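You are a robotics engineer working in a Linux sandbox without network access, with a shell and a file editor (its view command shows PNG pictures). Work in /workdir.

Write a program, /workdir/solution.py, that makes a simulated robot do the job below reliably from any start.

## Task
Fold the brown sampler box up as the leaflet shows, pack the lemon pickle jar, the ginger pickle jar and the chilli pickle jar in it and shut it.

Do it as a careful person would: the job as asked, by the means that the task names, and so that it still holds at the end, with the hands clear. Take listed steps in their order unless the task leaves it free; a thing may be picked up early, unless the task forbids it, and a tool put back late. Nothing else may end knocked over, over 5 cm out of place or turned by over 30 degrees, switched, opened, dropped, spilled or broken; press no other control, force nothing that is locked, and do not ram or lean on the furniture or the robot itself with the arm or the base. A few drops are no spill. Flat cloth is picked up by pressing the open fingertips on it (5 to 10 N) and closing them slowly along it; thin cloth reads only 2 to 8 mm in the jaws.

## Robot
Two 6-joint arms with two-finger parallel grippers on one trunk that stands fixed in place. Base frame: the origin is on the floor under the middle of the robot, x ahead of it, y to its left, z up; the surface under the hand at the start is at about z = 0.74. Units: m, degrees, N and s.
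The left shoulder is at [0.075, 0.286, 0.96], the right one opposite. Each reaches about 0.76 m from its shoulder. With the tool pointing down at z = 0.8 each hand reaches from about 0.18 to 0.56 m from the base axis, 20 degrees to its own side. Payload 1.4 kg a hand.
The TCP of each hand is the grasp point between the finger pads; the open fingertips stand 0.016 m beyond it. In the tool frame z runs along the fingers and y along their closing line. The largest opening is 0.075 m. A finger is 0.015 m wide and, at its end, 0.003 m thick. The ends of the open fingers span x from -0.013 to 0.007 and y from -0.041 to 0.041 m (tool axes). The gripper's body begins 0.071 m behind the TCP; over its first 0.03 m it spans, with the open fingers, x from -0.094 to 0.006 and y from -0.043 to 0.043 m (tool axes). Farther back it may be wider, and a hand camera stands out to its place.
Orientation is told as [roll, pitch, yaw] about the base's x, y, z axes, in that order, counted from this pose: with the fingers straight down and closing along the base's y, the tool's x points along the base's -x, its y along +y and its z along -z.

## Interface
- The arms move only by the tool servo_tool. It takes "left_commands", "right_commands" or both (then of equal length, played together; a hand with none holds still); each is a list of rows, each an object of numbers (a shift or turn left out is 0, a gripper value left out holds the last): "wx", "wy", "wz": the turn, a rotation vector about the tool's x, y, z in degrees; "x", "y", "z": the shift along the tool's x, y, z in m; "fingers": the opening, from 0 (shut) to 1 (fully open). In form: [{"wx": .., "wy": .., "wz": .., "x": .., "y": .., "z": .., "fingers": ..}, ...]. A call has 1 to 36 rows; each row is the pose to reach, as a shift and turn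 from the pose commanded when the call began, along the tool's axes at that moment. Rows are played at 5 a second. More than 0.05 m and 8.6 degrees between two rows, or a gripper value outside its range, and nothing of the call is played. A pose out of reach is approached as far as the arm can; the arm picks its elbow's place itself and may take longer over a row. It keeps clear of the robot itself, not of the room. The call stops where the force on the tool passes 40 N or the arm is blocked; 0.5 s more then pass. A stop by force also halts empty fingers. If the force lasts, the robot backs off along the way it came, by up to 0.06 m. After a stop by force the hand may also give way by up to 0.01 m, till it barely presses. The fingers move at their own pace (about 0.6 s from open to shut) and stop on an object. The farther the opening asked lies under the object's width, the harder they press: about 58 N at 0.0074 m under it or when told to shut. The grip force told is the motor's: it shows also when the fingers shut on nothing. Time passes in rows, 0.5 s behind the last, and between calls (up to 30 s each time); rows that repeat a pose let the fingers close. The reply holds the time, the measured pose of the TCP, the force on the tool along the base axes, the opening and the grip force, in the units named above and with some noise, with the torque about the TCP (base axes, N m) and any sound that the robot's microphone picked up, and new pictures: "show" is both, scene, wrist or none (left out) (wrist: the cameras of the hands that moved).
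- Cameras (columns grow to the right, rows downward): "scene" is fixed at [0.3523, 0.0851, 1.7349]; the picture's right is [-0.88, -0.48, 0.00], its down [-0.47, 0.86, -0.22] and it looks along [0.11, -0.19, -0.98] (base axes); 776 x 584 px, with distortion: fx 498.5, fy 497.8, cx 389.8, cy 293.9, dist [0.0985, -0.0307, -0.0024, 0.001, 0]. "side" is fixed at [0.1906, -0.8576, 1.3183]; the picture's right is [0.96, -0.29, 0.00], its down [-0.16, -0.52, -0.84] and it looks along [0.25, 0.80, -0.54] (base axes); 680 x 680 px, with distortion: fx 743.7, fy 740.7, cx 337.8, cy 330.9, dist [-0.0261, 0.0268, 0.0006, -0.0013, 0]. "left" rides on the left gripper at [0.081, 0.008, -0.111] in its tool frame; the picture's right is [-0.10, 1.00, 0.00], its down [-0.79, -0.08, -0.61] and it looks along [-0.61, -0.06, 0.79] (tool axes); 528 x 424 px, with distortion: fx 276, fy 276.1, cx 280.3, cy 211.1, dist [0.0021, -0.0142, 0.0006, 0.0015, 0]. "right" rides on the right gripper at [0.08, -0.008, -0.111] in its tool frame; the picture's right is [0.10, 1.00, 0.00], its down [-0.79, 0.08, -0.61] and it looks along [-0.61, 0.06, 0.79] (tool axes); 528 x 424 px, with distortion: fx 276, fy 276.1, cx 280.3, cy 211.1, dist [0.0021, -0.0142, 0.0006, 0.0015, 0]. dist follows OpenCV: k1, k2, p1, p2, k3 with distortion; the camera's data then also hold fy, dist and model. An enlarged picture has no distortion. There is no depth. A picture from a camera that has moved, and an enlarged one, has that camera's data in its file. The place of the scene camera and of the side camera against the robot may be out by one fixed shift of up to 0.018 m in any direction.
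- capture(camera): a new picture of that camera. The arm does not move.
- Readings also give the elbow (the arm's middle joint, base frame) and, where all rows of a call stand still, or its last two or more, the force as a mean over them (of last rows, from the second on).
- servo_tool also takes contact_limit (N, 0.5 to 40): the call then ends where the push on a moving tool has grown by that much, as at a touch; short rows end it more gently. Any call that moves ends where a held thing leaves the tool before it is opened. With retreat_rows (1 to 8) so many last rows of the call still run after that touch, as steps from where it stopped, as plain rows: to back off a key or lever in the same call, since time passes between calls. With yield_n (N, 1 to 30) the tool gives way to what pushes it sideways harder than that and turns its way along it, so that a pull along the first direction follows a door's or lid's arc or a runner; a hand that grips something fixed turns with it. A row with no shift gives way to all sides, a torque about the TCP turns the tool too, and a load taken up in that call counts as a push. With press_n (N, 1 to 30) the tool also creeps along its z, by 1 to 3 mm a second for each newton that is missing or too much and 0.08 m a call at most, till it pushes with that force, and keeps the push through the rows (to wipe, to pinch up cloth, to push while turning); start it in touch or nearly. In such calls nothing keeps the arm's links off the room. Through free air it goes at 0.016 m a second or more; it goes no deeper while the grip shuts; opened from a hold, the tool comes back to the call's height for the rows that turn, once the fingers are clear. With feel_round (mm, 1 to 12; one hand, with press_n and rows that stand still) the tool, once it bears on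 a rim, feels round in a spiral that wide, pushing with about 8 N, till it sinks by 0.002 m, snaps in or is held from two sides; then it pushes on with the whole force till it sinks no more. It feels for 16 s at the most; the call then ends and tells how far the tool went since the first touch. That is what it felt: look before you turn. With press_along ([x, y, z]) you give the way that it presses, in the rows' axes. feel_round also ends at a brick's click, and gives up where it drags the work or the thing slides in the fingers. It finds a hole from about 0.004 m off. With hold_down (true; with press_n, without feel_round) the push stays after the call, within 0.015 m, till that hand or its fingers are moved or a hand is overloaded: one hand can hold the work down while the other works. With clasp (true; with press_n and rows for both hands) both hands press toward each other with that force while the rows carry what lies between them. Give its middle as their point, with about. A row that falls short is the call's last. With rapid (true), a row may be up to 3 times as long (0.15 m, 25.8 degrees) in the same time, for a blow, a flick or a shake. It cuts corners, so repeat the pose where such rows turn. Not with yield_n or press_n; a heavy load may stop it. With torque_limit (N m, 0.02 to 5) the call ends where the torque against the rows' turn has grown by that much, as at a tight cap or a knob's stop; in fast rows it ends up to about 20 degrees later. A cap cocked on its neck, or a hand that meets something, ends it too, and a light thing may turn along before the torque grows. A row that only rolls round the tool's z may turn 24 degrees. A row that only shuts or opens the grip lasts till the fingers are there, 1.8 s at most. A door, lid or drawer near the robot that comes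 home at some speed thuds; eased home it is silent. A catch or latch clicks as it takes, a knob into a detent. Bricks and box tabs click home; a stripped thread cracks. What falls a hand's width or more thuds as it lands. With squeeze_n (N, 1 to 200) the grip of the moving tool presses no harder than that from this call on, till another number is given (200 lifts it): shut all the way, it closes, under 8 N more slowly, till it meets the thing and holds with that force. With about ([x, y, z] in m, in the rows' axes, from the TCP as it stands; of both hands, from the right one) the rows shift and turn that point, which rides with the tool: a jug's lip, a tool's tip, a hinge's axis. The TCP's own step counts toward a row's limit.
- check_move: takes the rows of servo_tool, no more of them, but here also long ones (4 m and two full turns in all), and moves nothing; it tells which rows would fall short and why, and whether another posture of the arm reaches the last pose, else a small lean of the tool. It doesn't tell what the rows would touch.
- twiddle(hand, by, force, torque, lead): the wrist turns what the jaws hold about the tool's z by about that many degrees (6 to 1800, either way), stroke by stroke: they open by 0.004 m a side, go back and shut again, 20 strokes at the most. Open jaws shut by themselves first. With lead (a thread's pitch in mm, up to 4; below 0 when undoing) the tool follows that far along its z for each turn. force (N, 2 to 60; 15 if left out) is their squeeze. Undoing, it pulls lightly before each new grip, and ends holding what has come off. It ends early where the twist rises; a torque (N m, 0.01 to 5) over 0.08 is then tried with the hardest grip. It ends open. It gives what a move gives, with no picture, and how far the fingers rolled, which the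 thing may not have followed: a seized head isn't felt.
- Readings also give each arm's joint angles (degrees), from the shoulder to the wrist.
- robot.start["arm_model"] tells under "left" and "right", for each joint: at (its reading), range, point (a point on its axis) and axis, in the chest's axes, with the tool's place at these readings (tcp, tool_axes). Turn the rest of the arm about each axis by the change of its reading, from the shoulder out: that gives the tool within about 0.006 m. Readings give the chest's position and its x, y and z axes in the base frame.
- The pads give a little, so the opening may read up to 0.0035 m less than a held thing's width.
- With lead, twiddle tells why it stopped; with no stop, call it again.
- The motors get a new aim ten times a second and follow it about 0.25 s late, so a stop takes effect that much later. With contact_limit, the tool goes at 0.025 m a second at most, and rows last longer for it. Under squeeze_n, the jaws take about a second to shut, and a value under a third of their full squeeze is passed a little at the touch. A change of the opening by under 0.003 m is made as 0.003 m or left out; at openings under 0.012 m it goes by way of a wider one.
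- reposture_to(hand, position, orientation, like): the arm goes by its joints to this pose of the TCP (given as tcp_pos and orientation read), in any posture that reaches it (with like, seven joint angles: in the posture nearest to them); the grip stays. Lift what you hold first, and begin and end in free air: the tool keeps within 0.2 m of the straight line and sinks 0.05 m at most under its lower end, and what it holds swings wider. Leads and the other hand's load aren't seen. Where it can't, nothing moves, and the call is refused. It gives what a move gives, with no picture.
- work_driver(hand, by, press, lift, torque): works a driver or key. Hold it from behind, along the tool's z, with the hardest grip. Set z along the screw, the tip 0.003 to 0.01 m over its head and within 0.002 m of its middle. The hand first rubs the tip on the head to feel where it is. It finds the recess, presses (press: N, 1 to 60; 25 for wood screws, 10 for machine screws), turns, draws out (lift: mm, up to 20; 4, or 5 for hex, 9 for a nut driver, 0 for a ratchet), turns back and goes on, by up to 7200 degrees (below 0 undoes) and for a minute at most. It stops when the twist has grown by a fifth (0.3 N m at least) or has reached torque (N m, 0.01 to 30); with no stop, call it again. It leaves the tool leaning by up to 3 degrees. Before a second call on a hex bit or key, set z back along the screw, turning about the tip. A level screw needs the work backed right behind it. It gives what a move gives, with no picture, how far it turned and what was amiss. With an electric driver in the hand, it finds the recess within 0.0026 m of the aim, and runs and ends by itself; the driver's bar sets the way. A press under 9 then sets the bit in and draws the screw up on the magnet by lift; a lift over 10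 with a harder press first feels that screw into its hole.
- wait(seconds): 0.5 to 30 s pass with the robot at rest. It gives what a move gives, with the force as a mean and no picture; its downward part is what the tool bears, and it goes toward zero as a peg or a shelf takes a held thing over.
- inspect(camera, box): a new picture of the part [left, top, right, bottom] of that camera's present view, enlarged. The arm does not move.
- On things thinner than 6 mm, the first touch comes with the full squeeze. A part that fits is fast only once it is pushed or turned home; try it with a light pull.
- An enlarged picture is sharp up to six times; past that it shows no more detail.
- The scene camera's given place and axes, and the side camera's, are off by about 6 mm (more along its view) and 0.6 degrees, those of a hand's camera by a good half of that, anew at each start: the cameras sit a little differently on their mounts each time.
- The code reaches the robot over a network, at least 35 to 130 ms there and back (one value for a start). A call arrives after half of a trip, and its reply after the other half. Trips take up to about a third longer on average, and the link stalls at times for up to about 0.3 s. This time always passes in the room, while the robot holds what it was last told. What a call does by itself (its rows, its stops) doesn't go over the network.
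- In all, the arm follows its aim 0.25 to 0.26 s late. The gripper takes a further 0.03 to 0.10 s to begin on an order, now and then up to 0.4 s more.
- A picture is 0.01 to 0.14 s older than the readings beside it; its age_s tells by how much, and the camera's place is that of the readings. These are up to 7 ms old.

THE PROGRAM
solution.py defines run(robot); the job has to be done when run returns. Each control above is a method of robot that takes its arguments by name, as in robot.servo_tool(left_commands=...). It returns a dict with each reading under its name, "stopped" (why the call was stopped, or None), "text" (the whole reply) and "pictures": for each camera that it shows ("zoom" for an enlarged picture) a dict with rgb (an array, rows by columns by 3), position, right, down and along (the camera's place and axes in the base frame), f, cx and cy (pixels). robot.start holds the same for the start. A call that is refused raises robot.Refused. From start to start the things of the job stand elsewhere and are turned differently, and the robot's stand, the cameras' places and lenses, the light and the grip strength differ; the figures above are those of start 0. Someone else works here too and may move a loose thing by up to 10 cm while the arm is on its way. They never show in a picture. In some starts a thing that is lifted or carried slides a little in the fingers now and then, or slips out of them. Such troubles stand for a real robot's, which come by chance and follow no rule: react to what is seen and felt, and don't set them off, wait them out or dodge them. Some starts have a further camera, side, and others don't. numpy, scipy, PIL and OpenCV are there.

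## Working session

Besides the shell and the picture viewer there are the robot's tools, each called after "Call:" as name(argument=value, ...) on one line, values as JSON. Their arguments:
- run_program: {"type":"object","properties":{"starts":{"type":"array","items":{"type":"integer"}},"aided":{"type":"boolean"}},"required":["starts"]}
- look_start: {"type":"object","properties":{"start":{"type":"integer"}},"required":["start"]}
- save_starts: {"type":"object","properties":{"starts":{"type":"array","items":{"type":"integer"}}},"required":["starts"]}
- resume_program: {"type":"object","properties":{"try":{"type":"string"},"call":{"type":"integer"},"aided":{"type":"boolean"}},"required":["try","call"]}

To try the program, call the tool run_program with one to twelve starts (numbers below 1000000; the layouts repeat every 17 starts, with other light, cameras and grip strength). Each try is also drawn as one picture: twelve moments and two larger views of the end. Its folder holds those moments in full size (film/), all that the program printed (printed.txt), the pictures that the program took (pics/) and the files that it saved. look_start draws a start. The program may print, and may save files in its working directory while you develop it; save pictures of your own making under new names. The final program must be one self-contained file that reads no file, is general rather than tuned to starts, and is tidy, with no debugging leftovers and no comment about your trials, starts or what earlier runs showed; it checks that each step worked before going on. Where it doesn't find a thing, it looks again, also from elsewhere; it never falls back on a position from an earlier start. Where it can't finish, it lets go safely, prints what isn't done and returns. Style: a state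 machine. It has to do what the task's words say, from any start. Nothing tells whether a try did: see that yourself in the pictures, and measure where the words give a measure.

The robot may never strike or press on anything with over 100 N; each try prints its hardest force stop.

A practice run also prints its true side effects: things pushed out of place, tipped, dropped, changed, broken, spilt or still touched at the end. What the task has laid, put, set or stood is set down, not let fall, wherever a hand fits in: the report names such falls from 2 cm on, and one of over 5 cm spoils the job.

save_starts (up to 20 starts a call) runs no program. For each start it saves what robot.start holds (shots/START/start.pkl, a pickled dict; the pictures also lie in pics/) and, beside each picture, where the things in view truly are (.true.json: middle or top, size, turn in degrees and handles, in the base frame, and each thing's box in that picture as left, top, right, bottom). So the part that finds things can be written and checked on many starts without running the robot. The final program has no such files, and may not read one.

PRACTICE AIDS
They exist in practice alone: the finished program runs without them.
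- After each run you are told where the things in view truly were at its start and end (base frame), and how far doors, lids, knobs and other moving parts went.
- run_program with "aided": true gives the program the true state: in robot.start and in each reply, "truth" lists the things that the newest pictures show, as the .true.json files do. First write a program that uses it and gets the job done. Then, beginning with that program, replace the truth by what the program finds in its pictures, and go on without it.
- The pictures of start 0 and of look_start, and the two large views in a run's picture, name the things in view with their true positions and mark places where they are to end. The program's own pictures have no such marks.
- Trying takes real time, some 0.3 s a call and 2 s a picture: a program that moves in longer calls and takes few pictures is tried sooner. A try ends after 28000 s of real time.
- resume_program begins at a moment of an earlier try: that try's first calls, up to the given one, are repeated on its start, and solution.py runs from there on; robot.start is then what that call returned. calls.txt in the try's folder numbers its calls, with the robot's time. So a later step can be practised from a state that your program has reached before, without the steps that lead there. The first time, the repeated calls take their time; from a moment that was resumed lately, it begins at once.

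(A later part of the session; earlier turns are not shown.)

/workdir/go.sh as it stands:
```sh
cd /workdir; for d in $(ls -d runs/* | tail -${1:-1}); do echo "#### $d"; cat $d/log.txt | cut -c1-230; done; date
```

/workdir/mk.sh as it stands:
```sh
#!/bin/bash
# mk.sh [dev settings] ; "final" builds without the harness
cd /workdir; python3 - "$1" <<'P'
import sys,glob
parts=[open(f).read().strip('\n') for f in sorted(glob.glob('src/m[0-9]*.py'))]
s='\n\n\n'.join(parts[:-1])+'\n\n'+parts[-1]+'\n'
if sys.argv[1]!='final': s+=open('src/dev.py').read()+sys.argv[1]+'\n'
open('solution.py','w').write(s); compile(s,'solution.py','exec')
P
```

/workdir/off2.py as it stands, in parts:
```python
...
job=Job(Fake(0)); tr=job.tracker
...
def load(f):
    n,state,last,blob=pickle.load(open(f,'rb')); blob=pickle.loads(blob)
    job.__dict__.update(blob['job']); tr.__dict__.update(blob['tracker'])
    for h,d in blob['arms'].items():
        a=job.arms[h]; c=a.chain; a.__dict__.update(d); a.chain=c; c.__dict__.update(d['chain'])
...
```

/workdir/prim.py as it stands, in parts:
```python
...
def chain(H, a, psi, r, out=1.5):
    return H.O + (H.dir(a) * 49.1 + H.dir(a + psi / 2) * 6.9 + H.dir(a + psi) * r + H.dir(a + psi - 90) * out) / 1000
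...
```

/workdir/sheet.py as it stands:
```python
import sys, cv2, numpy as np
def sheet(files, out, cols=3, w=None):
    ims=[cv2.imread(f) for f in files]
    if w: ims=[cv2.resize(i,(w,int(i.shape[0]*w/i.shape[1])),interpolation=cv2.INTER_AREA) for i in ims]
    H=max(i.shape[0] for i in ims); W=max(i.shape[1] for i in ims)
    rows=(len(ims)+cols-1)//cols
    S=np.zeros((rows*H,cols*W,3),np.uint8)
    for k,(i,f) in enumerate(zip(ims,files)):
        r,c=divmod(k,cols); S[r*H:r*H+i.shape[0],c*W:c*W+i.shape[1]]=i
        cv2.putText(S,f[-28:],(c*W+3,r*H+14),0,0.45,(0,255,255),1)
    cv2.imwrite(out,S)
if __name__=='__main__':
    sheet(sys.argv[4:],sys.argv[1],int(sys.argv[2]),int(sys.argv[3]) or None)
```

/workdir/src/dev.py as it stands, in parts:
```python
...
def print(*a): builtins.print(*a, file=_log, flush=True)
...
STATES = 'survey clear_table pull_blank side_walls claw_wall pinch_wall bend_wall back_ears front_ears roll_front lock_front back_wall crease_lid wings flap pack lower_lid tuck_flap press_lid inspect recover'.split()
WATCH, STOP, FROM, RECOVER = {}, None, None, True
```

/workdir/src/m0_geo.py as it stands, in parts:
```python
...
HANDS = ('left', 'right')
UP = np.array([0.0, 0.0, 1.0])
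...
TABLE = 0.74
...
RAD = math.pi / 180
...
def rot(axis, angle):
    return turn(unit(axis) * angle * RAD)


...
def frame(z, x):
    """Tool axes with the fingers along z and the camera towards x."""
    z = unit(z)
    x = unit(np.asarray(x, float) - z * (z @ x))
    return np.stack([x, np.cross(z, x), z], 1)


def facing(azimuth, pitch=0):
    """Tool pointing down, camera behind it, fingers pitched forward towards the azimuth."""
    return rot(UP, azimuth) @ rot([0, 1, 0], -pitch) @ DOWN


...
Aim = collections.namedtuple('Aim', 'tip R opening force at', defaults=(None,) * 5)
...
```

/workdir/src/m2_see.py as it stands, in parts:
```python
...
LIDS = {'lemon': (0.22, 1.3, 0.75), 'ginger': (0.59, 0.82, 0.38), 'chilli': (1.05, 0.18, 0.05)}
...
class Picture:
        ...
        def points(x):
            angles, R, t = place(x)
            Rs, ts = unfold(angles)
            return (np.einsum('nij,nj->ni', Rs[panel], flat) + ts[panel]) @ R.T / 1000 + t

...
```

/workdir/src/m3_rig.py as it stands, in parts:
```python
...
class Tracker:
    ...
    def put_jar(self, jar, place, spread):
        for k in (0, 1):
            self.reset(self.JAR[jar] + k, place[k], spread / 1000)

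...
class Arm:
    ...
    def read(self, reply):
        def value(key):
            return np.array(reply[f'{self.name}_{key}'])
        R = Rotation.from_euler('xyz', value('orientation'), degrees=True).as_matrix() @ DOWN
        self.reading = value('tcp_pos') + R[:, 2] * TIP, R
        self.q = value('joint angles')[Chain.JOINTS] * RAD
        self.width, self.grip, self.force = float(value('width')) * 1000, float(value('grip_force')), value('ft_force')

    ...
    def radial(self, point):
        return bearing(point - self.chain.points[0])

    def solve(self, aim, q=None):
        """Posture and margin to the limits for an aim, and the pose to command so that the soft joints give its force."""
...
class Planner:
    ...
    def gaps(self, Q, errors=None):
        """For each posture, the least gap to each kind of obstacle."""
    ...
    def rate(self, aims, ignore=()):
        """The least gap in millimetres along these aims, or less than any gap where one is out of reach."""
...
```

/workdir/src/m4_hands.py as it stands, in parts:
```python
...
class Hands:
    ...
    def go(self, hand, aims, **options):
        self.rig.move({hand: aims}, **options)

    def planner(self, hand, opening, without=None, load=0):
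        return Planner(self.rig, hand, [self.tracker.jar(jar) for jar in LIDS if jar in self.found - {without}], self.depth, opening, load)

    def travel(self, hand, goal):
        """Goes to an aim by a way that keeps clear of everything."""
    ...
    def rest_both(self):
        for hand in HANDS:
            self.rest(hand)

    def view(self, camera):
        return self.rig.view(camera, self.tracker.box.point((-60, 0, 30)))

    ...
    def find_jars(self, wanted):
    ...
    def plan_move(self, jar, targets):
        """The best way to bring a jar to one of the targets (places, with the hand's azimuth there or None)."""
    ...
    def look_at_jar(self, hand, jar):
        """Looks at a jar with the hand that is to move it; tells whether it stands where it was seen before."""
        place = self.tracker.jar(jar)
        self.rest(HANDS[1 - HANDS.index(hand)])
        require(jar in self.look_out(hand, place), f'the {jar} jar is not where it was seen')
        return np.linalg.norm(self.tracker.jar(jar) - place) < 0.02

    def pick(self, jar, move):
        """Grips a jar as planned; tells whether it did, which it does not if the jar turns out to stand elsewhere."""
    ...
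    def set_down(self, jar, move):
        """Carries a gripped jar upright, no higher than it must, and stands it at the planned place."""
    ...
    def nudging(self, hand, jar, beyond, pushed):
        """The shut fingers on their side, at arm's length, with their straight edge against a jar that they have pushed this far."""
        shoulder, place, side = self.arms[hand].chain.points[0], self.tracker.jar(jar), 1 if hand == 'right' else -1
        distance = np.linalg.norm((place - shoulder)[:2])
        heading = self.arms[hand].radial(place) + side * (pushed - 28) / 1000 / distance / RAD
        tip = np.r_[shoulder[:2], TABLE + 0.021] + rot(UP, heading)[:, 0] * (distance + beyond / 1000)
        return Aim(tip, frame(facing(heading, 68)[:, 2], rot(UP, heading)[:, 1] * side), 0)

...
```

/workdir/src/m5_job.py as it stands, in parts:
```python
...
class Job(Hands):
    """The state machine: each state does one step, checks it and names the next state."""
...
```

Call:
run_program(starts=[27,20,22,13], aided=true)

```text
start 27: the program ran to its end; ended at 39 s after 18 calls; force stops 0; side effects: none; picture: runs/103_start27/film.png
truly, at the start (base frame, m): brown sampler box middle [0.443, 0.019, 0.741], turned 140.0 degrees; lemon pickle jar middle [0.639, 0.212, 0.76], turned -66.0 degrees; brown sampler box inside top [0.442, 0.018, 0.743], turned 140.0 degrees; ginger pickle jar middle [0.679, 0.127, 0.76], turned 172.0 degrees; chilli pickle jar middle [0.747, -0.003, 0.76], turned -141.0 degrees; brown sampler box back wall middle [0.372, -0.067, 0.741], turned to -0.0 degrees (shut 90.0, open 0.0); brown sampler box lid middle [0.305, -0.148, 0.741], turned to 0.0 degrees (shut 90.0, open 0.0); brown sampler box right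 front ear middle [0.434, 0.173, 0.741], turned to -0.0 degrees (shut 90.0, open 0.0); brown sampler box right back ear middle [0.291, 0.001, 0.741], turned to 0.0 degrees (shut 90.0, open 0.0); brown sampler box right lid wing middle [0.229, -0.089, 0.741], turned to 0.0 degrees (shut 90.0, open 0.0); brown sampler box right side middle [0.362, 0.087, 0.741], turned to 0.0 degrees (shut 90.0, open 0.0); brown sampler box left lid wing middle [0.377, -0.212, 0.741], turned to 0.0 degrees (shut 90.0, open 0.0); brown sampler box left back ear middle [0.454, -0.134, 0.741], turned to 0.0 degrees (shut 90.0, open 0.0); brown sampler box lid flap middle [0.24, -0.226, 0.741], turned to 0.0 degrees (shut 90.0, open 0.0); brown sampler box front wall middle [0.514, 0.105, 0.741], turned to -0.0 degrees (shut 90.0, open 0.0); brown sampler box wall top middle [0.532, 0.126, 0.741], turned to -0.0 degrees (shut 90.0, open 0.0)
truly, at the end (base frame, m): brown sampler box middle [0.443, 0.019, 0.741], turned 140.0 degrees; lemon pickle jar middle [0.639, 0.212, 0.76], turned -66.0 degrees; brown sampler box inside top [0.442, 0.018, 0.743], turned 140.0 degrees; ginger pickle jar middle [0.679, 0.127, 0.76], turned 172.0 degrees; chilli pickle jar middle [0.747, -0.003, 0.76], turned -141.0 degrees; brown sampler box lid flap middle [0.24, -0.226, 0.741], turned to 0.0 degrees (shut 90.0, open 0.0); brown sampler box right front ear middle [0.434, 0.173, 0.741], turned to -0.0 degrees (shut 90.0, open 0.0); brown sampler box right side middle [0.362, 0.087, 0.741], turned to 0.0 degrees (shut 90.0, open 0.0); brown sampler box left lid wing middle [0.377, -0.212, 0.741], turned to 0.0 degrees (shut 90.0, open 0.0); brown sampler box lid middle [0.305, -0.148, 0.741], turned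 to 0.0 degrees (shut 90.0, open 0.0); brown sampler box right back ear middle [0.291, 0.001, 0.741], turned to 0.0 degrees (shut 90.0, open 0.0); brown sampler box front wall middle [0.514, 0.105, 0.741], turned to -0.0 degrees (shut 90.0, open 0.0); brown sampler box wall top middle [0.532, 0.126, 0.741], turned to -0.0 degrees (shut 90.0, open 0.0); leaflet middle [0.608, -0.298, 0.873], turned -152.0 degrees; brown sampler box inner wall middle [0.55, 0.147, 0.741], turned to 0.0 degrees (shut 90.0, open 0.0); brown sampler box right lid wing middle [0.229, -0.089, 0.741], turned to 0.0 degrees (shut 90.0, open 0.0)
truly, parts that move: brown sampler box back wall turns from 90 (shut) to 0 (open) degrees: -0 at the start, -0 to -0 on the way, -0 at the end; brown sampler box lid turns from 90 (shut) to 0 (open) degrees: 0 at the start, 0 to 0 on the way, 0 at the end; brown sampler box right front ear turns from 90 (shut) to 0 (open) degrees: -0 at the start, -0 to -0 on the way, -0 at the end; brown sampler box right back ear turns from 90 (shut) to 0 (open) degrees: 0 at the start, 0 to 0 on the way, 0 at the end; brown sampler box right lid wing turns from 90 (shut) to 0 (open) degrees: 0 at the start, 0 to 0 on the way, 0 at the end; brown sampler box right side turns from 90 (shut) to 0 (open) degrees: 0 at the start, 0 to 0 on the way, 0 at the end; brown sampler box left lid wing turns from 90 (shut) to 0 (open) degrees: 0 at the start, 0 to 0 on the way, 0 at the end; brown sampler box left back ear turns from 90 (shut) to 0 (open) degrees: 0 at the start, 0 to 0 on the way, 0 at the end

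start 20: the program ran to its end; ended at 46 s after 26 calls; force stops 0; side effects: taster lemon is still touched; picture: runs/103_start20/film.png
truly, at the start (base frame, m): brown sampler box middle [0.433, -0.123, 0.741], turned 160.0 degrees; lemon pickle jar middle [0.723, 0.001, 0.76], turned 47.0 degrees; brown sampler box inside top [0.433, -0.124, 0.743], turned 160.0 degrees; ginger pickle jar middle [0.615, 0.078, 0.76], turned 175.0 degrees; chilli pickle jar middle [0.593, 0.179, 0.76], turned 28.0 degrees; brown sampler box right back ear middle [0.296, -0.19, 0.741], turned to 0.0 degrees (shut 90.0, open 0.0); brown sampler box back wall middle [0.395, -0.227, 0.741], turned to -0.0 degrees (shut 90.0, open 0.0); brown sampler box right side middle [0.334, -0.086, 0.741], turned to 0.0 degrees (shut 90.0, open 0.0); brown sampler box right lid wing middle [0.267, -0.297, 0.741], turned to 0.0 degrees (shut 90.0, open 0.0); brown sampler box lid middle [0.359, -0.327, 0.741], turned to 0.0 degrees (shut 90.0, open 0.0); brown sampler box left back ear middle [0.495, -0.263, 0.741], turned to 0.0 degrees (shut 90.0, open 0.0); brown sampler box left side middle [0.533, -0.159, 0.741], turned to 0.0 degrees (shut 90.0, open 0.0); brown sampler box right front ear middle [0.373, 0.019, 0.741], turned to -0.0 degrees (shut 90.0, open 0.0); brown sampler box left lid wing middle [0.448, -0.363, 0.741], turned to 0.0 degrees (shut 90.0, open 0.0); brown sampler box front wall middle [0.472, -0.018, 0.741], turned to -0.0 degrees (shut 90.0, open 0.0); brown sampler box wall top middle [0.481, 0.008, 0.741], turned to -0.0 degrees (shut 90.0, open 0.0)
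truly, at the end (base frame, m): brown sampler box middle [0.433, -0.123, 0.741], turned 160.0 degrees; lemon pickle jar middle [0.723, 0.001, 0.76], turned 47.0 degrees; brown sampler box inside top [0.433, -0.124, 0.743], turned 160.0 degrees; ginger pickle jar middle [0.622, 0.077, 0.76], turned 179.0 degrees; chilli pickle jar middle [0.593, 0.179, 0.76], turned 28.0 degrees; brown sampler box left front ear middle [0.572, -0.054, 0.741], turned to -0.0 degrees (shut 90.0, open 0.0); brown sampler box inner wall middle [0.491, 0.034, 0.741], turned to 0.0 degrees (shut 90.0, open 0.0); brown sampler box wall top middle [0.481, 0.008, 0.741], turned to -0.0 degrees (shut 90.0, open 0.0); brown sampler box lid flap middle [0.324, -0.422, 0.741], turned to 0.0 degrees (shut 90.0, open 0.0); brown sampler box front wall middle [0.472, -0.018, 0.741], turned to -0.0 degrees (shut 90.0, open 0.0); brown sampler box left side middle [0.533, -0.159, 0.741], turned to 0.0 degrees (shut 90.0, open 0.0); brown sampler box right lid wing middle [0.267, -0.297, 0.741], turned to 0.0 degrees (shut 90.0, open 0.0); brown sampler box lid middle [0.359, -0.327, 0.741], turned to 0.0 degrees (shut 90.0, open 0.0); brown sampler box left lid wing middle [0.448, -0.363, 0.741], turned to 0.0 degrees (shut 90.0, open 0.0); brown sampler box right back ear middle [0.296, -0.19, 0.741], turned to 0.0 degrees (shut 90.0, open 0.0); brown sampler box back wall middle [0.395, -0.227, 0.741], turned to -0.0 degrees (shut 90.0, open 0.0)
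truly, parts that move: brown sampler box right back ear turns from 90 (shut) to 0 (open) degrees: 0 at the start, 0 to 0 on the way, 0 at the end; brown sampler box back wall turns from 90 (shut) to 0 (open) degrees: -0 at the start, -0 to -0 on the way, -0 at the end; brown sampler box right side turns from 90 (shut) to 0 (open) degrees: 0 at the start, 0 to 0 on the way, 0 at the end; brown sampler box right lid wing turns from 90 (shut) to 0 (open) degrees: 0 at the start, 0 to 0 on the way, 0 at the end; brown sampler box lid turns from 90 (shut) to 0 (open) degrees: 0 at the start, 0 to 0 on the way, 0 at the end; brown sampler box left back ear turns from 90 (shut) to 0 (open) degrees: 0 at the start, 0 to 0 on the way, 0 at the end; brown sampler box left side turns from 90 (shut) to 0 (open) degrees: 0 at the start, 0 to 0 on the way, 0 at the end; brown sampler box right front ear turns from 90 (shut) to 0 (open) degrees: -0 at the start, -0 to -0 on the way, -0 at the end

start 22: the program ran to its end; ended at 58 s after 32 calls; force stops 0; side effects: none; picture: runs/103_start22/film.png
truly, at the start (base frame, m): brown sampler box middle [0.308, -0.092, 0.741], turned 136.0 degrees; lemon pickle jar middle [0.474, 0.193, 0.76], turned 18.0 degrees; brown sampler box inside top [0.307, -0.093, 0.743], turned 136.0 degrees; ginger pickle jar middle [0.609, 0.067, 0.76], turned -161.0 degrees; chilli pickle jar middle [0.706, 0.008, 0.76], turned -179.0 degrees; brown sampler box left side middle [0.385, -0.165, 0.741], turned to 0.0 degrees (shut 90.0, open 0.0); brown sampler box back wall middle [0.231, -0.172, 0.741], turned to -0.0 degrees (shut 90.0, open 0.0); brown sampler box left back ear middle [0.308, -0.245, 0.741], turned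 to 0.0 degrees (shut 90.0, open 0.0); brown sampler box front wall middle [0.385, -0.011, 0.741], turned to -0.0 degrees (shut 90.0, open 0.0); brown sampler box right side middle [0.231, -0.018, 0.741], turned to 0.0 degrees (shut 90.0, open 0.0); brown sampler box left front ear middle [0.462, -0.083, 0.741], turned to -0.0 degrees (shut 90.0, open 0.0); brown sampler box wall top middle [0.404, 0.009, 0.741], turned to -0.0 degrees (shut 90.0, open 0.0); brown sampler box right back ear middle [0.155, -0.099, 0.741], turned to 0.0 degrees (shut 90.0, open 0.0); brown sampler box right front ear middle [0.309, 0.063, 0.741], turned to -0.0 degrees (shut 90.0, open 0.0); brown sampler box inner wall middle [0.423, 0.029, 0.741], turned to 0.0 degrees (shut 90.0, open 0.0); brown sampler box lid middle [0.158, -0.249, 0.741], turned to 0.0 degrees (shut 90.0, open 0.0)
truly, at the end (base frame, m): brown sampler box middle [0.308, -0.092, 0.741], turned 136.0 degrees; lemon pickle jar middle [0.474, 0.193, 0.76], turned 18.0 degrees; brown sampler box inside top [0.307, -0.093, 0.743], turned 136.0 degrees; ginger pickle jar middle [0.609, 0.067, 0.76], turned -161.0 degrees; chilli pickle jar middle [0.637, -0.005, 0.76], turned 153.0 degrees; brown sampler box left lid wing middle [0.226, -0.317, 0.741], turned to 0.0 degrees (shut 90.0, open 0.0); brown sampler box left back ear middle [0.308, -0.245, 0.741], turned to 0.0 degrees (shut 90.0, open 0.0); brown sampler box right front ear middle [0.309, 0.063, 0.741], turned to -0.0 degrees (shut 90.0, open 0.0); brown sampler box lid middle [0.158, -0.249, 0.741], turned to 0.0 degrees (shut 90.0, open 0.0); brown sampler box lid flap middle [0.088, -0.322, 0.741], turned to 0.0 degrees (shut 90.0, open 0.0); leaflet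 middle [0.57, -0.363, 0.873], turned -116.0 degrees; brown sampler box back wall middle [0.231, -0.172, 0.741], turned to -0.0 degrees (shut 90.0, open 0.0); brown sampler box inner wall middle [0.423, 0.029, 0.741], turned to 0.0 degrees (shut 90.0, open 0.0); brown sampler box left side middle [0.385, -0.165, 0.741], turned to 0.0 degrees (shut 90.0, open 0.0); brown sampler box wall top middle [0.404, 0.009, 0.741], turned to -0.0 degrees (shut 90.0, open 0.0); brown sampler box right side middle [0.231, -0.018, 0.741], turned to 0.0 degrees (shut 90.0, open 0.0)
truly, parts that move: brown sampler box left side turns from 90 (shut) to 0 (open) degrees: 0 at the start, 0 to 0 on the way, 0 at the end; brown sampler box back wall turns from 90 (shut) to 0 (open) degrees: -0 at the start, -0 to -0 on the way, -0 at the end; brown sampler box left back ear turns from 90 (shut) to 0 (open) degrees: 0 at the start, 0 to 0 on the way, 0 at the end; brown sampler box front wall turns from 90 (shut) to 0 (open) degrees: -0 at the start, -0 to -0 on the way, -0 at the end; brown sampler box right side turns from 90 (shut) to 0 (open) degrees: 0 at the start, 0 to 0 on the way, 0 at the end; brown sampler box left front ear turns from 90 (shut) to 0 (open) degrees: -0 at the start, -0 to -0 on the way, -0 at the end; brown sampler box wall top turns from 90 (shut) to 0 (open) degrees: -0 at the start, -0 to -0 on the way, -0 at the end; brown sampler box right back ear turns from 90 (shut) to 0 (open) degrees: 0 at the start, 0 to 0 on the way, 0 at the end

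start 13: the program ran to its end; ended at 57 s after 32 calls; force stops 0; side effects: none; picture: runs/103_start13/film.png
truly, at the start (base frame, m): brown sampler box middle [0.503, -0.16, 0.741], turned 155.0 degrees; lemon pickle jar middle [0.582, 0.055, 0.76], turned 112.0 degrees; brown sampler box inside top [0.503, -0.162, 0.743], turned 155.0 degrees; ginger pickle jar middle [0.44, 0.176, 0.76], turned 132.0 degrees; chilli pickle jar middle [0.687, -0.004, 0.76], turned 164.0 degrees; brown sampler box right side middle [0.407, -0.116, 0.741], turned to 0.0 degrees (shut 90.0, open 0.0); brown sampler box right back ear middle [0.361, -0.217, 0.741], turned to 0.0 degrees (shut 90.0, open 0.0); brown sampler box right front ear middle [0.454, -0.014, 0.741], turned to -0.0 degrees (shut 90.0, open 0.0); brown sampler box right lid wing middle [0.324, -0.32, 0.741], turned to 0.0 degrees (shut 90.0, open 0.0); brown sampler box back wall middle [0.457, -0.261, 0.741], turned to -0.0 degrees (shut 90.0, open 0.0); brown sampler box inner wall middle [0.573, -0.009, 0.741], turned to 0.0 degrees (shut 90.0, open 0.0); brown sampler box wall top middle [0.561, -0.034, 0.741], turned to -0.0 degrees (shut 90.0, open 0.0); brown sampler box lid middle [0.413, -0.358, 0.741], turned to 0.0 degrees (shut 90.0, open 0.0); brown sampler box front wall middle [0.55, -0.059, 0.741], turned to -0.0 degrees (shut 90.0, open 0.0); brown sampler box left side middle [0.6, -0.205, 0.741], turned to 0.0 degrees (shut 90.0, open 0.0); brown sampler box left back ear middle [0.553, -0.305, 0.741], turned to 0.0 degrees (shut 90.0, open 0.0)
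truly, at the end (base frame, m): brown sampler box middle [0.503, -0.16, 0.741], turned 155.0 degrees; lemon pickle jar middle [0.582, 0.055, 0.76], turned 112.0 degrees; brown sampler box inside top [0.503, -0.162, 0.743], turned 155.0 degrees; ginger pickle jar middle [0.44, 0.176, 0.76], turned 132.0 degrees; chilli pickle jar middle [0.659, 0.066, 0.76], turned -166.0 degrees; brown sampler box lid flap middle [0.37, -0.45, 0.741], turned to 0.0 degrees (shut 90.0, open 0.0); brown sampler box right lid wing middle [0.324, -0.32, 0.741], turned to 0.0 degrees (shut 90.0, open 0.0); brown sampler box lid middle [0.413, -0.358, 0.741], turned to 0.0 degrees (shut 90.0, open 0.0); brown sampler box right back ear middle [0.361, -0.217, 0.741], turned to 0.0 degrees (shut 90.0, open 0.0); brown sampler box left lid wing middle [0.499, -0.401, 0.741], turned to 0.0 degrees (shut 90.0, open 0.0); brown sampler box back wall middle [0.457, -0.261, 0.741], turned to -0.0 degrees (shut 90.0, open 0.0); brown sampler box left back ear middle [0.553, -0.305, 0.741], turned to 0.0 degrees (shut 90.0, open 0.0); brown sampler box right front ear middle [0.454, -0.014, 0.741], turned to -0.0 degrees (shut 90.0, open 0.0); brown sampler box right side middle [0.407, -0.116, 0.741], turned to 0.0 degrees (shut 90.0, open 0.0); leaflet middle [0.693, -0.364, 0.873], turned -123.0 degrees
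truly, parts that move: brown sampler box right side turns from 90 (shut) to 0 (open) degrees: 0 at the start, 0 to 0 on the way, 0 at the end; brown sampler box right back ear turns from 90 (shut) to 0 (open) degrees: 0 at the start, 0 to 0 on the way, 0 at the end; brown sampler box right front ear turns from 90 (shut) to 0 (open) degrees: -0 at the start, -0 to -0 on the way, -0 at the end; brown sampler box right lid wing turns from 90 (shut) to 0 (open) degrees: 0 at the start, 0 to 0 on the way, 0 at the end; brown sampler box back wall turns from 90 (shut) to 0 (open) degrees: -0 at the start, -0 to -0 on the way, -0 at the end; brown sampler box inner wall turns from 90 (shut) to 0 (open) degrees: 0 at the start, 0 to 0 on the way, 0 at the end; brown sampler box wall top turns from 90 (shut) to 0 (open) degrees: -0 at the start, -0 to -0 on the way, -0 at the end; brown sampler box lid turns from 90 (shut) to 0 (open) degrees: 0 at the start, 0 to 0 on the way, 0 at the end
```

```bash
cd /workdir; ./go.sh 4 | grep -v survey
```

```text
#### runs/103_start13
== clear_table call 14 t32 cpu7
== exp call 14 t32 cpu7
  a5 S find_jars<exp:2134 s0.83 z0
chilli [692.  -1. 740.] [(np.float64(-6.391104036386832), 'left', (59, 7), -25), (np.float64(-9.03946889984119), 'left', (62, 5), -25)]
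  a6 L look_out<look_at_jar:1271 s0.68 z16
  a7 L pick<shift_jar:1339 s0.71 z9
    pick<shift_jar:1339 l tip[ 214. -110.   31.] F[ 0. 10.  2.] w68.0 g0 a8
    pinch<pick:1286 l tip[ 213. -110.   32.] F[ 0. -2.  0.] w42.8 g55 a9
    set_down<shift_jar:1340 l tip[266. -53.  32.] F[0. 0. 2.] w42.8 g55 a10
    set_down<shift_jar:1340 l tip[264. -38. 106.] F[0. 3. 0.] w53.8 g0 a11
  a12 L shift_jar<exp:2138 s0.68 z2
  a13 S find_jars<exp:2138 s0.82 z0
  a14 L look_out<find_jars:1228 s0.88 z8
now [659.  69. 740.] (array([659.,  66., 760.]), 0)
The box is folded, packed and shut.
END call 32 t57 cpu13
#### runs/103_start20
== clear_table call 14 t33 cpu7
== exp call 14 t33 cpu7
  a5 S find_jars<exp:2134 s0.82 z0
lemon [735.   3. 740.] [(np.float64(-11.712363889946143), 'left', (62, -3), 0), (np.float64(-12.251462796788289), 'left', (62, 1), 0)]
  a6 L look_out<look_at_jar:1271 s0.79 z4
  a7 L pick<shift_jar:1339 NONE
    pick<shift_jar:1339 l tip[ 215. -222.   26.] F[-1. -5. -1.] w68.0 g0 a8
    pinch<pick:1286 l tip[ 213. -234.   48.] F[-1. -6.  2.] w0.0 g32 a9
TROUBLE the lemon jar is not in the jaws [('exp', 2138), ('shift_jar', 1339), ('pick', 1286), ('pinch', 1119)]
  a10-12 
END call 26 t46 cpu11
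#### runs/103_start22
== clear_table call 14 t32 cpu7
== exp call 14 t32 cpu7
  a5 S find_jars<exp:2134 s0.76 z0
chilli [703.  13. 740.] [(-0.7000000000000011, 'left', (59, 7), 25), (np.float64(-1.2596496428966582), 'right', (59, 7), 0)]
  a6 L look_out<look_at_jar:1271 NONE
  a7 L pick<shift_jar:1339 NONE
    pick<shift_jar:1339 l tip[ 353. -231.   35.] F[-2.  9.  2.] w67.9 g0 a8
    pinch<pick:1286 l tip[ 352. -227.   29.] F[-2.  8.  1.] w42.9 g56 a9
    set_down<shift_jar:1340 l tip[ 290. -184.   26.] F[-1.  1. -0.] w42.9 g56 a10
    set_down<shift_jar:1340 l tip[ 287. -175.  106.] F[ 1. -6. -1.] w53.8 g0 a11
  a12 L shift_jar<exp:2138 NONE
  a13 S find_jars<exp:2138 s0.76 z0
  a14 L look_out<find_jars:1228 s0.86 z5
now [631.  -0. 740.] (array([637.,  -5., 760.]), 0)
The box is folded, packed and shut.
END call 32 t58 cpu13
#### runs/103_start27
== clear_table call 14 t34 cpu7
== exp call 14 t34 cpu7
  a5 S find_jars<exp:2134 s0.85 z0
chilli [754.  -5. 740.] []
TROUBLE the chilli jar is out of reach [('exp', 2138), ('shift_jar', 1331), ('nudge_jar', 1319)]
  a6-8 
END call 18 t34 cpu11
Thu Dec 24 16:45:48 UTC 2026
```

```bash
cd /workdir; cat > t27.py <<'E'
exec(open('off2.py').read())
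for f,jar in (('runs/103_start27/snap014.pkl','chilli'),('runs/103_start20/snap014.pkl','lemon')):
  load(f); job.depth=.886; print({j:tr.jar(j)*1000 for j in LIDS})
  for hand in HANDS:
    P=job.planner(hand,0,jar)
    for b in (14,8,2,-1):
        aims=[job.nudging(hand,jar,b,p) for p in (-16,25,50,75)]; Q=np.array([job.arms[hand].solve(a)[0] for a in aims])
        print(hand,b,round(P.rate(aims[:3],ignore=('table','arm'))),np.degrees(Q[0]),{k:np.round(g*1000) for k,g in P.gaps(Q).items() if g.min()<.015})
E
python3 t27.py; python3 sheet.py v/a.png 3 528 runs/103_start20/a00[789].png runs/103_start20/a010.png runs/103_start22/a00[89].png
```

```text
{'lemon': array([646., 209., 740.]), 'ginger': array([686., 125., 740.]), 'chilli': array([754.,  -5., 740.])}
left 14 -1000 [ 15.  93.  33. -12.  84.  92.] {'table': array([13., 13., 13., 13.]), 'jar': array([-21., -21.,  -1.,  20.])}
left 8 -1000 [ 15. 106.   6.   2.  84.  92.] {'table': array([11., 11., 11., 11.]), 'jar': array([-22., -20.,  -1.,  20.])}
left 2 -1000 [ 15. 102.  14.  -2.  84.  92.] {'table': array([10., 10., 10., 10.]), 'jar': array([-22., -21.,  -1.,  19.])}
left -1 -22 [15. 97. 25. -8. 84. 92.] {'table': array([10., 10., 10., 10.]), 'jar': array([-22., -22.,  -3.,  18.])}
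right 14 -1000 [ 16. 100.  17.  -6.  85.  86.] {'table': array([11., 11., 11., 11.]), 'leaflet': array([-47., -29., -18.,  -9.])}
right 8 -1000 [16. 96. 25. -9. 85. 86.] {'table': array([10., 10., 10., 10.]), 'leaflet': array([-49., -31., -21., -11.])}
right 2 -55 [ 16.  92.  34. -14.  85.  86.] {'table': array([10., 10., 10., 10.]), 'leaflet': array([-55., -37., -27., -17.])}
right -1 -57 [ 15.  90.  38. -16.  84.  86.] {'table': array([10., 10., 10., 10.]), 'leaflet': array([-57., -40., -29., -20.])}
{'lemon': array([734.,   3., 740.]), 'ginger': array([628.,  80., 740.]), 'chilli': array([607., 182., 740.])}
left 14 -4 [ 17.  92.  34. -11.  87.  91.] {'table': array([10., 10., 10., 10.]), 'jar': array([-4., -4.,  3.,  2.])}
left 8 -10 [ 17.  89.  40. -14.  87.  91.] {'table': array([10., 10., 10., 10.]), 'jar': array([ -5., -10.,  -1.,  -4.])}
left 2 -15 [ 17.  87.  45. -17.  87.  90.] {'table': array([10., 10., 10., 10.]), 'jar': array([-10., -15.,  -4., -10.])}
left -1 -18 [ 17.  86.  48. -18.  87.  90.] {'table': array([10., 10., 10., 10.]), 'jar': array([-12., -18.,  -6., -13.])}
right 14 -51 [ 17.  90.  37. -14.  87.  88.] {'table': array([10., 10., 10., 10.]), 'leaflet': array([-51., -33., -23., -12.])}
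right 8 -56 [ 17.  88.  43. -17.  87.  88.] {'table': array([10., 10., 10., 10.]), 'leaflet': array([-56., -39., -27., -10.])}
right 2 -62 [ 17.  86.  48. -19.  87.  88.] {'table': array([10., 10., 10., 10.]), 'leaflet': array([-62., -41., -25.,  -9.])}
right -1 -64 [ 17.  85.  50. -21.  87.  88.] {'table': array([10., 10., 10., 10.]), 'leaflet': array([-64., -40., -24.,  -8.])}
```

View /workdir/v/a.png

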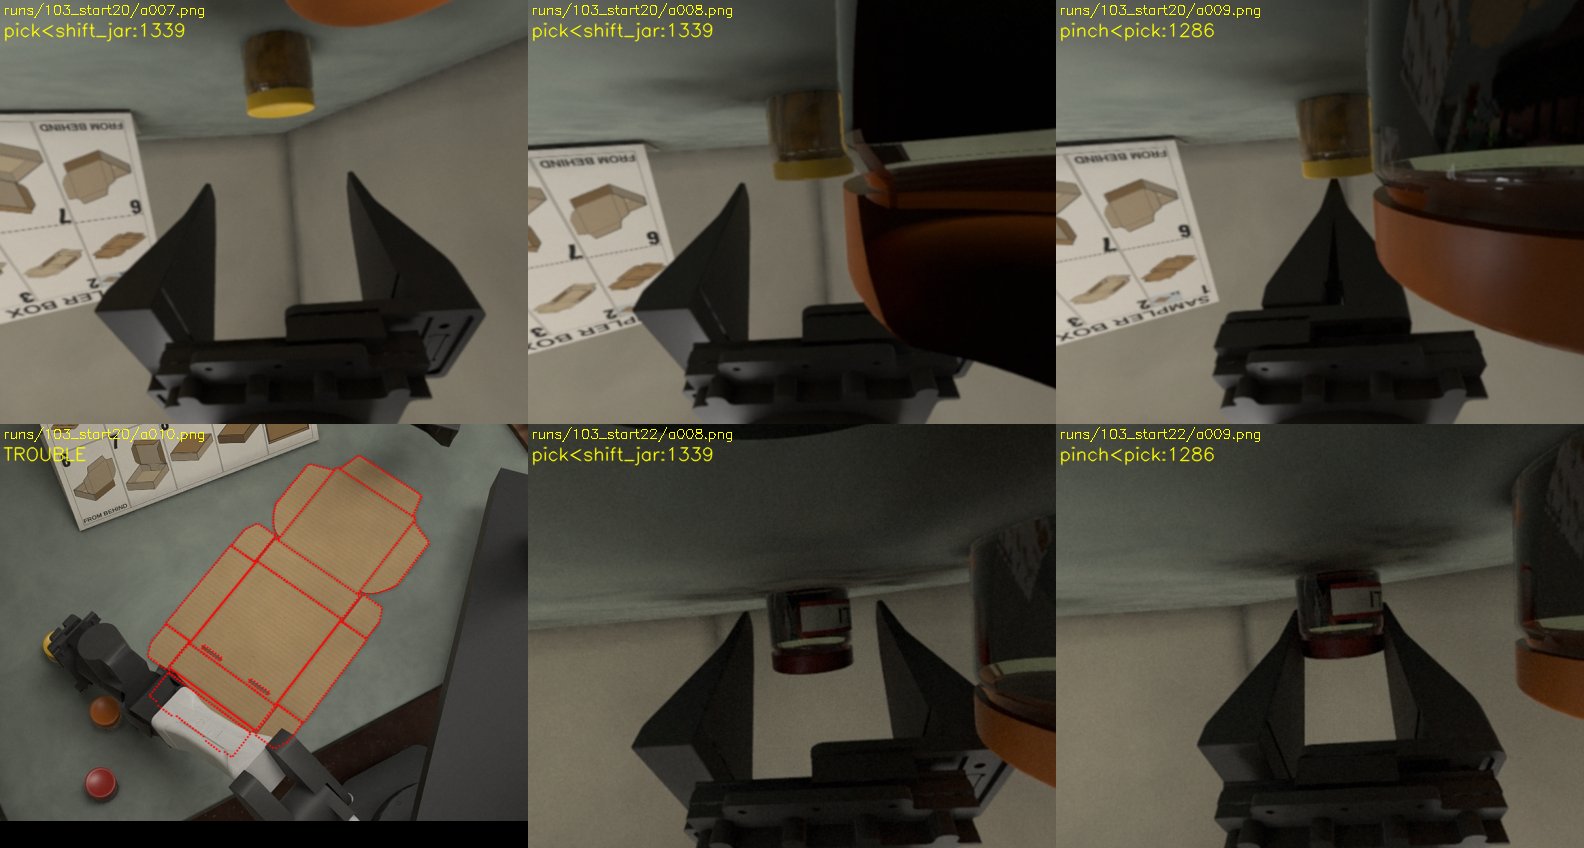

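```bash
cd /workdir; cat > x6.py <<'E'
def exp(self):
    self.find_jars(LIDS); tr = self.tracker; arm = self.arms['left']; sh = arm.chain.points[0]
    jar = max(LIDS, key=lambda j: min(np.linalg.norm((tr.jar(j) - a.chain.points[0])[:2]) for a in self.arms.values()))
    def show(w):
        self.rig.view('scene'); t = self.rig.robot.truth.get(jar + ' pickle jar')
        if t: print(w, 'true d', round(np.linalg.norm(np.array(t['centre'][:2]) - sh[:2]) * 1000), np.array(t['centre']) * 1000, t['tilt'], 'tip d', round(np.linalg.norm((arm.pose.tip - sh)[:2]) * 1000), round(arm.pose.tip[2] * 1000 - 740), np.degrees(arm.q), arm.force)
        else: print(w, 'unseen tip d', round(np.linalg.norm((arm.pose.tip - sh)[:2]) * 1000), round(arm.pose.tip[2] * 1000 - 740))
    move = self.plan_move('ginger', [(np.array([x, y, TABLE]), None) for x, y in ((.52, .25), (.5, .25), (.48, .17))])
    if self.pick('ginger', move): self.set_down('ginger', move)
    self.look_at_jar('left', jar); show('start')
    def pose(d, lateral, z, side=-1, pitch=72, n=0):
        heading = az + lateral / 1000 / d0 / RAD
        return Aim(np.r_[sh[:2], TABLE + z / 1000] + rot(UP, heading)[:, 0] * d, frame(facing(heading, pitch)[:, 2], rot(UP, heading)[:, 1] * side), 0, -UP * n)
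    def reach(z, side=-1):
        return next(d for d in np.arange(d0 + .016, .7, -.001) if arm.solve(pose(d, 0, z, side))[1] > 2)
    az, d0 = arm.radial(tr.jar(jar)), np.linalg.norm((tr.jar(jar) - sh)[:2]); d = reach(44); print('d0', d0 * 1000, 'reach', d * 1000)
    self.travel('left', pose(d - .01, 0, 70)); self.go('left', [pose(d, 0, z) for z in (65, 55, 50, 46, 43)] + [pose(d, 0, 42, n=n) for n in (2, 3, 3)]); show('pressed')
    for k in (1, 2, 3): self.go('left', [pose(d - .008 * k, 0, 42, n=3)], pace=.1); show('drag')
    self.go('left', [pose(d - .024, 0, 80)]); self.look_at_jar('left', jar); show('after top')
    for side in (-1, 1, -1):
        az, d0 = arm.radial(tr.jar(jar)), np.linalg.norm((tr.jar(jar) - sh)[:2]); d = reach(24, side); print('d0', d0 * 1000, 'reach', d * 1000)
        self.travel('left', pose(d - .005, -42 * side, 70, side)); self.go('left', [pose(d, -42 * side, 40, side), pose(d, -42 * side, 24, side), pose(d, -28 * side, 24, side)], pace=.3); show('beside')
        back = min(max(d - d0, 0) * 1.2, .018)
        self.go('left', [pose(d - back * k, (-28 + 40 * k) * side, 24, side) for k in (.25, .5, .75, 1)], pace=.2); show('pushed')
        self.go('left', [pose(d - back, 0, 24, side), pose(d - back - .01, 0, 75, side)]); tr.put_jar(jar, np.r_[sh[:2], 0] + rot(UP, az + side * 3)[:, 0] * d0, 15); self.look_at_jar('left', jar); show('after side')
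    self.rest_both()
Job.exp = exp; Job.clear_table = lambda self: self.exp; STATES.append('exp'); RECOVER = False
E
./mk.sh "$(cat x6.py)"
```

```text
(no output)
```

Call:
resume_program(try="103_start27", call=14, aided=true)

```text
start 27: the program ran to its end; ended at 347 s after 124 calls; force stops 0; side effects: sampler front is still touched; sampler inner is still touched; sampler left side is still touched; picture: runs/104_start27/film.png
truly, at the start (base frame, m): brown sampler box middle [0.443, 0.019, 0.741], turned 140.0 degrees; lemon pickle jar middle [0.639, 0.212, 0.76], turned -66.0 degrees; brown sampler box inside top [0.442, 0.018, 0.743], turned 140.0 degrees; ginger pickle jar middle [0.679, 0.127, 0.76], turned 172.0 degrees; chilli pickle jar middle [0.747, -0.003, 0.76], turned -141.0 degrees; brown sampler box back wall middle [0.372, -0.067, 0.741], turned to -0.0 degrees (shut 90.0, open 0.0); brown sampler box lid middle [0.305, -0.148, 0.741], turned to 0.0 degrees (shut 90.0, open 0.0); brown sampler box right front ear middle [0.434, 0.173, 0.741], turned to -0.0 degrees (shut 90.0, open 0.0); brown sampler box right back ear middle [0.291, 0.001, 0.741], turned to 0.0 degrees (shut 90.0, open 0.0); brown sampler box right lid wing middle [0.229, -0.089, 0.741], turned to 0.0 degrees (shut 90.0, open 0.0); brown sampler box right side middle [0.362, 0.087, 0.741], turned to 0.0 degrees (shut 90.0, open 0.0); brown sampler box left lid wing middle [0.377, -0.212, 0.741], turned to 0.0 degrees (shut 90.0, open 0.0); brown sampler box left back ear middle [0.454, -0.134, 0.741], turned to 0.0 degrees (shut 90.0, open 0.0); brown sampler box lid flap middle [0.24, -0.226, 0.741], turned to 0.0 degrees (shut 90.0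, open 0.0); brown sampler box front wall middle [0.514, 0.105, 0.741], turned to -0.0 degrees (shut 90.0, open 0.0); brown sampler box wall top middle [0.532, 0.126, 0.741], turned to -0.0 degrees (shut 90.0, open 0.0)
truly, at the end (base frame, m): brown sampler box middle [0.34, -0.128, 0.741], turned 144.0 degrees; lemon pickle jar middle [0.639, 0.212, 0.76], turned -66.0 degrees; brown sampler box inside top [0.339, -0.129, 0.743], turned 144.0 degrees; ginger pickle jar middle [0.679, 0.127, 0.76], turned 172.0 degrees; chilli pickle jar middle [0.747, -0.003, 0.76], turned -141.0 degrees; brown sampler box wall top middle [0.39, -0.06, 0.791], turned to 77.1 degrees (shut 90.0, open 0.0); brown sampler box inner wall middle [0.385, -0.067, 0.768], turned to 91.2 degrees (shut 90.0, open 0.0); brown sampler box front wall middle [0.392, -0.058, 0.766], turned to 89.5 degrees (shut 90.0, open 0.0); brown sampler box right front ear middle [0.347, -0.029, 0.767], turned to 89.6 degrees (shut 90.0, open 0.0); brown sampler box left back ear middle [0.335, -0.227, 0.767], turned to 89.6 degrees (shut 90.0, open 0.0); brown sampler box left side middle [0.407, -0.176, 0.766], turned to 88.3 degrees (shut 90.0, open 0.0); brown sampler box left front ear middle [0.432, -0.092, 0.767], turned to 90.4 degrees (shut 90.0, open 0.0); brown sampler box right side middle [0.274, -0.079, 0.766], turned to 88.6 degrees (shut 90.0, open 0.0); brown sampler box back wall middle [0.274, -0.217, 0.741], turned to 0.2 degrees (shut 90.0, open 0.0); brown sampler box right back ear middle [0.247, -0.162, 0.767], turned to 90.2 degrees (shut 90.0, open 0.0); brown sampler box left lid wing middle [0.287, -0.362, 0.742], turned to 0.6 degrees (shut 90.0, open 0.0)
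truly, parts that move: brown sampler box back wall turns from 90 (shut) to 0 (open) degrees: -0 at the start, -1.2 to 2.5 on the way, 0.2 at the end; brown sampler box lid turns from 90 (shut) to 0 (open) degrees: 0 at the start, -0.3 to 0.1 on the way, -0.2 at the end; brown sampler box right front ear turns from 90 (shut) to 0 (open) degrees: -0 at the start, -20.5 to 89.6 on the way, 89.6 at the end; brown sampler box right back ear turns from 90 (shut) to 0 (open) degrees: 0 at the start, -20.4 to 152.4 on the way, 90.2 at the end; brown sampler box right lid wing turns from 90 (shut) to 0 (open) degrees: 0 at the start, 0 to 0.5 on the way, 0.5 at the end; brown sampler box right side turns from 90 (shut) to 0 (open) degrees: 0 at the start, 0 to 143.4 on the way, 88.6 at the end; brown sampler box left lid wing turns from 90 (shut) to 0 (open) degrees: 0 at the start, 0 to 0.6 on the way, 0.6 at the end; brown sampler box left back ear turns from 90 (shut) to 0 (open) degrees: 0 at the start, -21.3 to 90.3 on the way, 89.6 at the end
```

```bash
cd /workdir; ./go.sh 1 | grep -v ' a[0-9]'
```

```text
#### runs/104_start27
resumed 0.005 /workdir/runs/099_start27/snap015.pkl
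== claw_wall call 15 t34 cpu1
== claw_wall call 24 t63 cpu3
== claw_wall call 32 t86 cpu5
== claw_wall call 40 t102 cpu6
== pinch_wall call 43 t103 cpu7
== bend_wall call 50 t113 cpu9
== side_walls call 55 t136 cpu11
== claw_wall call 55 t136 cpu11
== claw_wall call 64 t166 cpu13
== claw_wall call 72 t183 cpu14
== pinch_wall call 74 t185 cpu14
== bend_wall call 81 t193 cpu16
== side_walls call 86 t215 cpu17
== back_ears call 86 t215 cpu17
== front_ears call 101 t257 cpu26
== roll_front call 118 t299 cpu36
TROUBLE the rolled front wall is not in the jaws [('roll_front', 1623), ('pinch', 1119)]
END call 139 t347 cpu44
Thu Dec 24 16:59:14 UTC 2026
```

```bash
cd /workdir; grep ' a[0-9]' runs/104_start27/log.txt | tail -n +4 | cut -c1-170; grep -v travel runs/104_start27/trace.txt | tail -14; ls runs/104_start27/a0*.png | tail -3
```

```text
  a6 R claw_wall:1471 0:3.4/0.72 [Nwa 52] Nwa=56-4 box(435 25 51 t0)
  a7 SR approach<claw_wall:1457 0:22.0/0.62 15:22.6/0.64
  a9 R approach<claw_wall:1457 0:22.0/0.62 15:22.6/0.64
  a10 R pinch_wall:1482 0:0.9/0.59 15:0.9/0.59 Nwa=87-4
  a11 SR carry<pinch_wall:1483 0:20.4/0.58 15:20.5/0.58 box(401 -47 55 t0) err(3 -3 -0.3)
  a13 RS bend_wall:1498 0:22.8/0.64 15:22.8/0.64 [Nwa 82] NFea=-8+8 NBea=-8+9 box(400 -50 55 t0)
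  a17 R claw_wall:1471 0:2.9/0.79 [Fwa 29] Fwa=28+1 box(397 -51 55 t0)
  a19 R claw_wall:1471 0:2.6/0.67 [Fwa 54] Fwa=57-3 Nwa=85-1 box(402 -55 55 t0) err(1 -4 -0.6)
  a21 R pinch_wall:1482 0:2.3/0.58 15:2.3/0.58 Fwa=87-3 err(2 -0 -0.1)
  a22 SR carry<pinch_wall:1483 0:16.2/0.83 Fwa=88-5 box(399 -53 55 t0)
  a24 RS bend_wall:1498 0:17.6/0.66 [Fwa 70] Fwa=85-14 FFea=-9+9 FBea=-9+9 box(398 -57 55 t0)
  a26 L approach<hold_down:1127 0:2.7/0.65 15:2.7/0.64
  a27 R approach<fold_ear:1530 0:2.9/0.57 15:3.0/0.57
  a28 RS fold_ear:1533 0:23.1/0.69 [NBea 91] Fwa=85-5 Nwa=75-2 NBea=91+1 err(4 -0 0.2)
  a30 R approach<fold_ear:1530 0:5.5/0.63 15:5.5/0.63
  a31 RS fold_ear:1533 0:20.8/0.71 [FBea 92] Fwa=74-4 FBea=90+2 box(402 -59 56 t0)
  a33 R approach<take_far_wall:1152 0:8.0/0.64 15:8.3/0.65
  a34 L approach<fold_ear:1530 0:1.4/0.59 15:1.3/0.59 Fwa=85-1 box(407 -61 56 t0) err(-1 2 -0.2)
  a35 LS fold_ear:1533 0:17.0/0.76 [NFea 81] Fwa=85-5 NFea=80+1 err(3 -1 -0.5)
  a37 L approach<fold_ear:1530 0:1.8/0.63 15:2.3/0.64
  a38 LS fold_ear:1533 0:12.4/0.65 15:12.4/0.65 [FFea 88] Fwa=85-0 FFea=92-4 FBea=90-1
  a40 SR carry<roll_front:1609 0:15.1/0.73 bac=2-2 Fwa=86-5 FBea=90-4 box(345 -120 53 t2) err(0 -1 0.2)
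  a45 L approach<get_under_front:1592 0:3.3/0.65 15:2.7/0.61 Fwa=86-2 Nwa=86-9
  a46-48  fro=89-90 top=77-78 inn=91-91 bac=0-0 Fwa=88-0 Nwa=89-11 NFea=90-7 box(340 -128 54 t0) err(5 6 -0.9)
110 fold_ear:1531 l tip[56. 93. 80.] F[-1. -2. -1.] |3| w40.9 g0
115 fold_ear:1531 l tip[ 54. -47.  88.] F[-0.  5. -0.] |5| w0.0 g33
118 press_far_wall<front_ears:1525 r tip[-44. -83.  17.] F[-2.  3.  4.] |5| w2.2 g54
119 carry<roll_front:1609 r tip[-132.  -62.   18.] F[ 4. -1. 11.] |12| w2.2 g54
125 get_under_front:1590 l tip[ 44. 110.  67.] F[ 1.  0. -2.] |3| w0.0 g32
128 get_under_front:1594 r tip[-53. -81.  38.] F[-1.  3. -0.] |3| w2.2 g54
129 get_under_front:1595 l tip[170.  22.   6.] F[ 4. -4. -2.] |6| w0.0 g32
130 get_under_front:1596 r tip[-53. -81.  25.] F[ 1. -2. -2.] |2| w2.2 g54
131 press_far_wall<roll_front:1618 r tip[-55. -85.  13.] F[-5.  1. 15.] |16| w2.2 g54
132 roll_front:1619 l tip[82. 21. 85.] F[ 3. -5. -1.] |6| w0.0 g32
133 press_far_wall<roll_front:1620 r tip[-56. -80.  14.] F[-3. -3. 17.] |18| w2.2 g54
134 roll_front:1621 l tip[71. 20. 45.] F[0. 0. 0.] |1| w60.3 g0
135 roll_front:1622 l tip[72. 19. 24.] F[ 0.  3. 10.] |11| w15.2 g26
136 pinch<roll_front:1623 l tip[71. 19. 24.] F[ 1.  4. 11.] |12| w13.9 g54
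runs/104_start27/a046.png
runs/104_start27/a047.png
runs/104_start27/a048.png
```

```bash
cd /workdir; python3 sheet.py v/a.png 3 528 runs/104_start27/a04[678].png; grep -n "fold_ear\|roll_front\|lock_front" runs/099_start27/log.txt | sed 's/head pan.*//' | grep -v '!' | cut -c1-170
```

```text
30:  a24 RS fold_ear:1497 0:29.9/0.77 [NBea 90] Nwa=71-2 NBea=90+1
31:  a27 RS fold_ear:1497 0:25.1/0.78 [FBea 93] Fwa=70-3 FBea=90+2
33:  a30 SL approach<fold_ear:1494 0:16.8/0.87 Fwa=83-5
34:  a33 LS fold_ear:1497 0:18.8/0.87 [NFea 80] NFea=80+0
35:  a36 LS fold_ear:1497 0:15.1/0.70 [FFea 88] FFea=91-3 FBea=90-4
36:== roll_front call 112 t261 cpu35
37:  a38 SR carry<roll_front:1573 0:17.9/0.78 FBea=90-8 box(330 -123 53 t0)
39:  a44 L roll_front:1591 0:7.0/0.78 fro=90-3 top=73-9 inn=107+10 Fwa=88+0 FFea=90+0 FBea=90-5 Nwa=88+0 NFea=90-2 box(329 -127 54 t0) err(7 4 -1.2)
40:== lock_front call 134 t315 cpu41
41:  a45 R approach<lock_front:1605 0:2.5/0.69 box(329 -124 53 t0) err(7 -2 -0.4)
```

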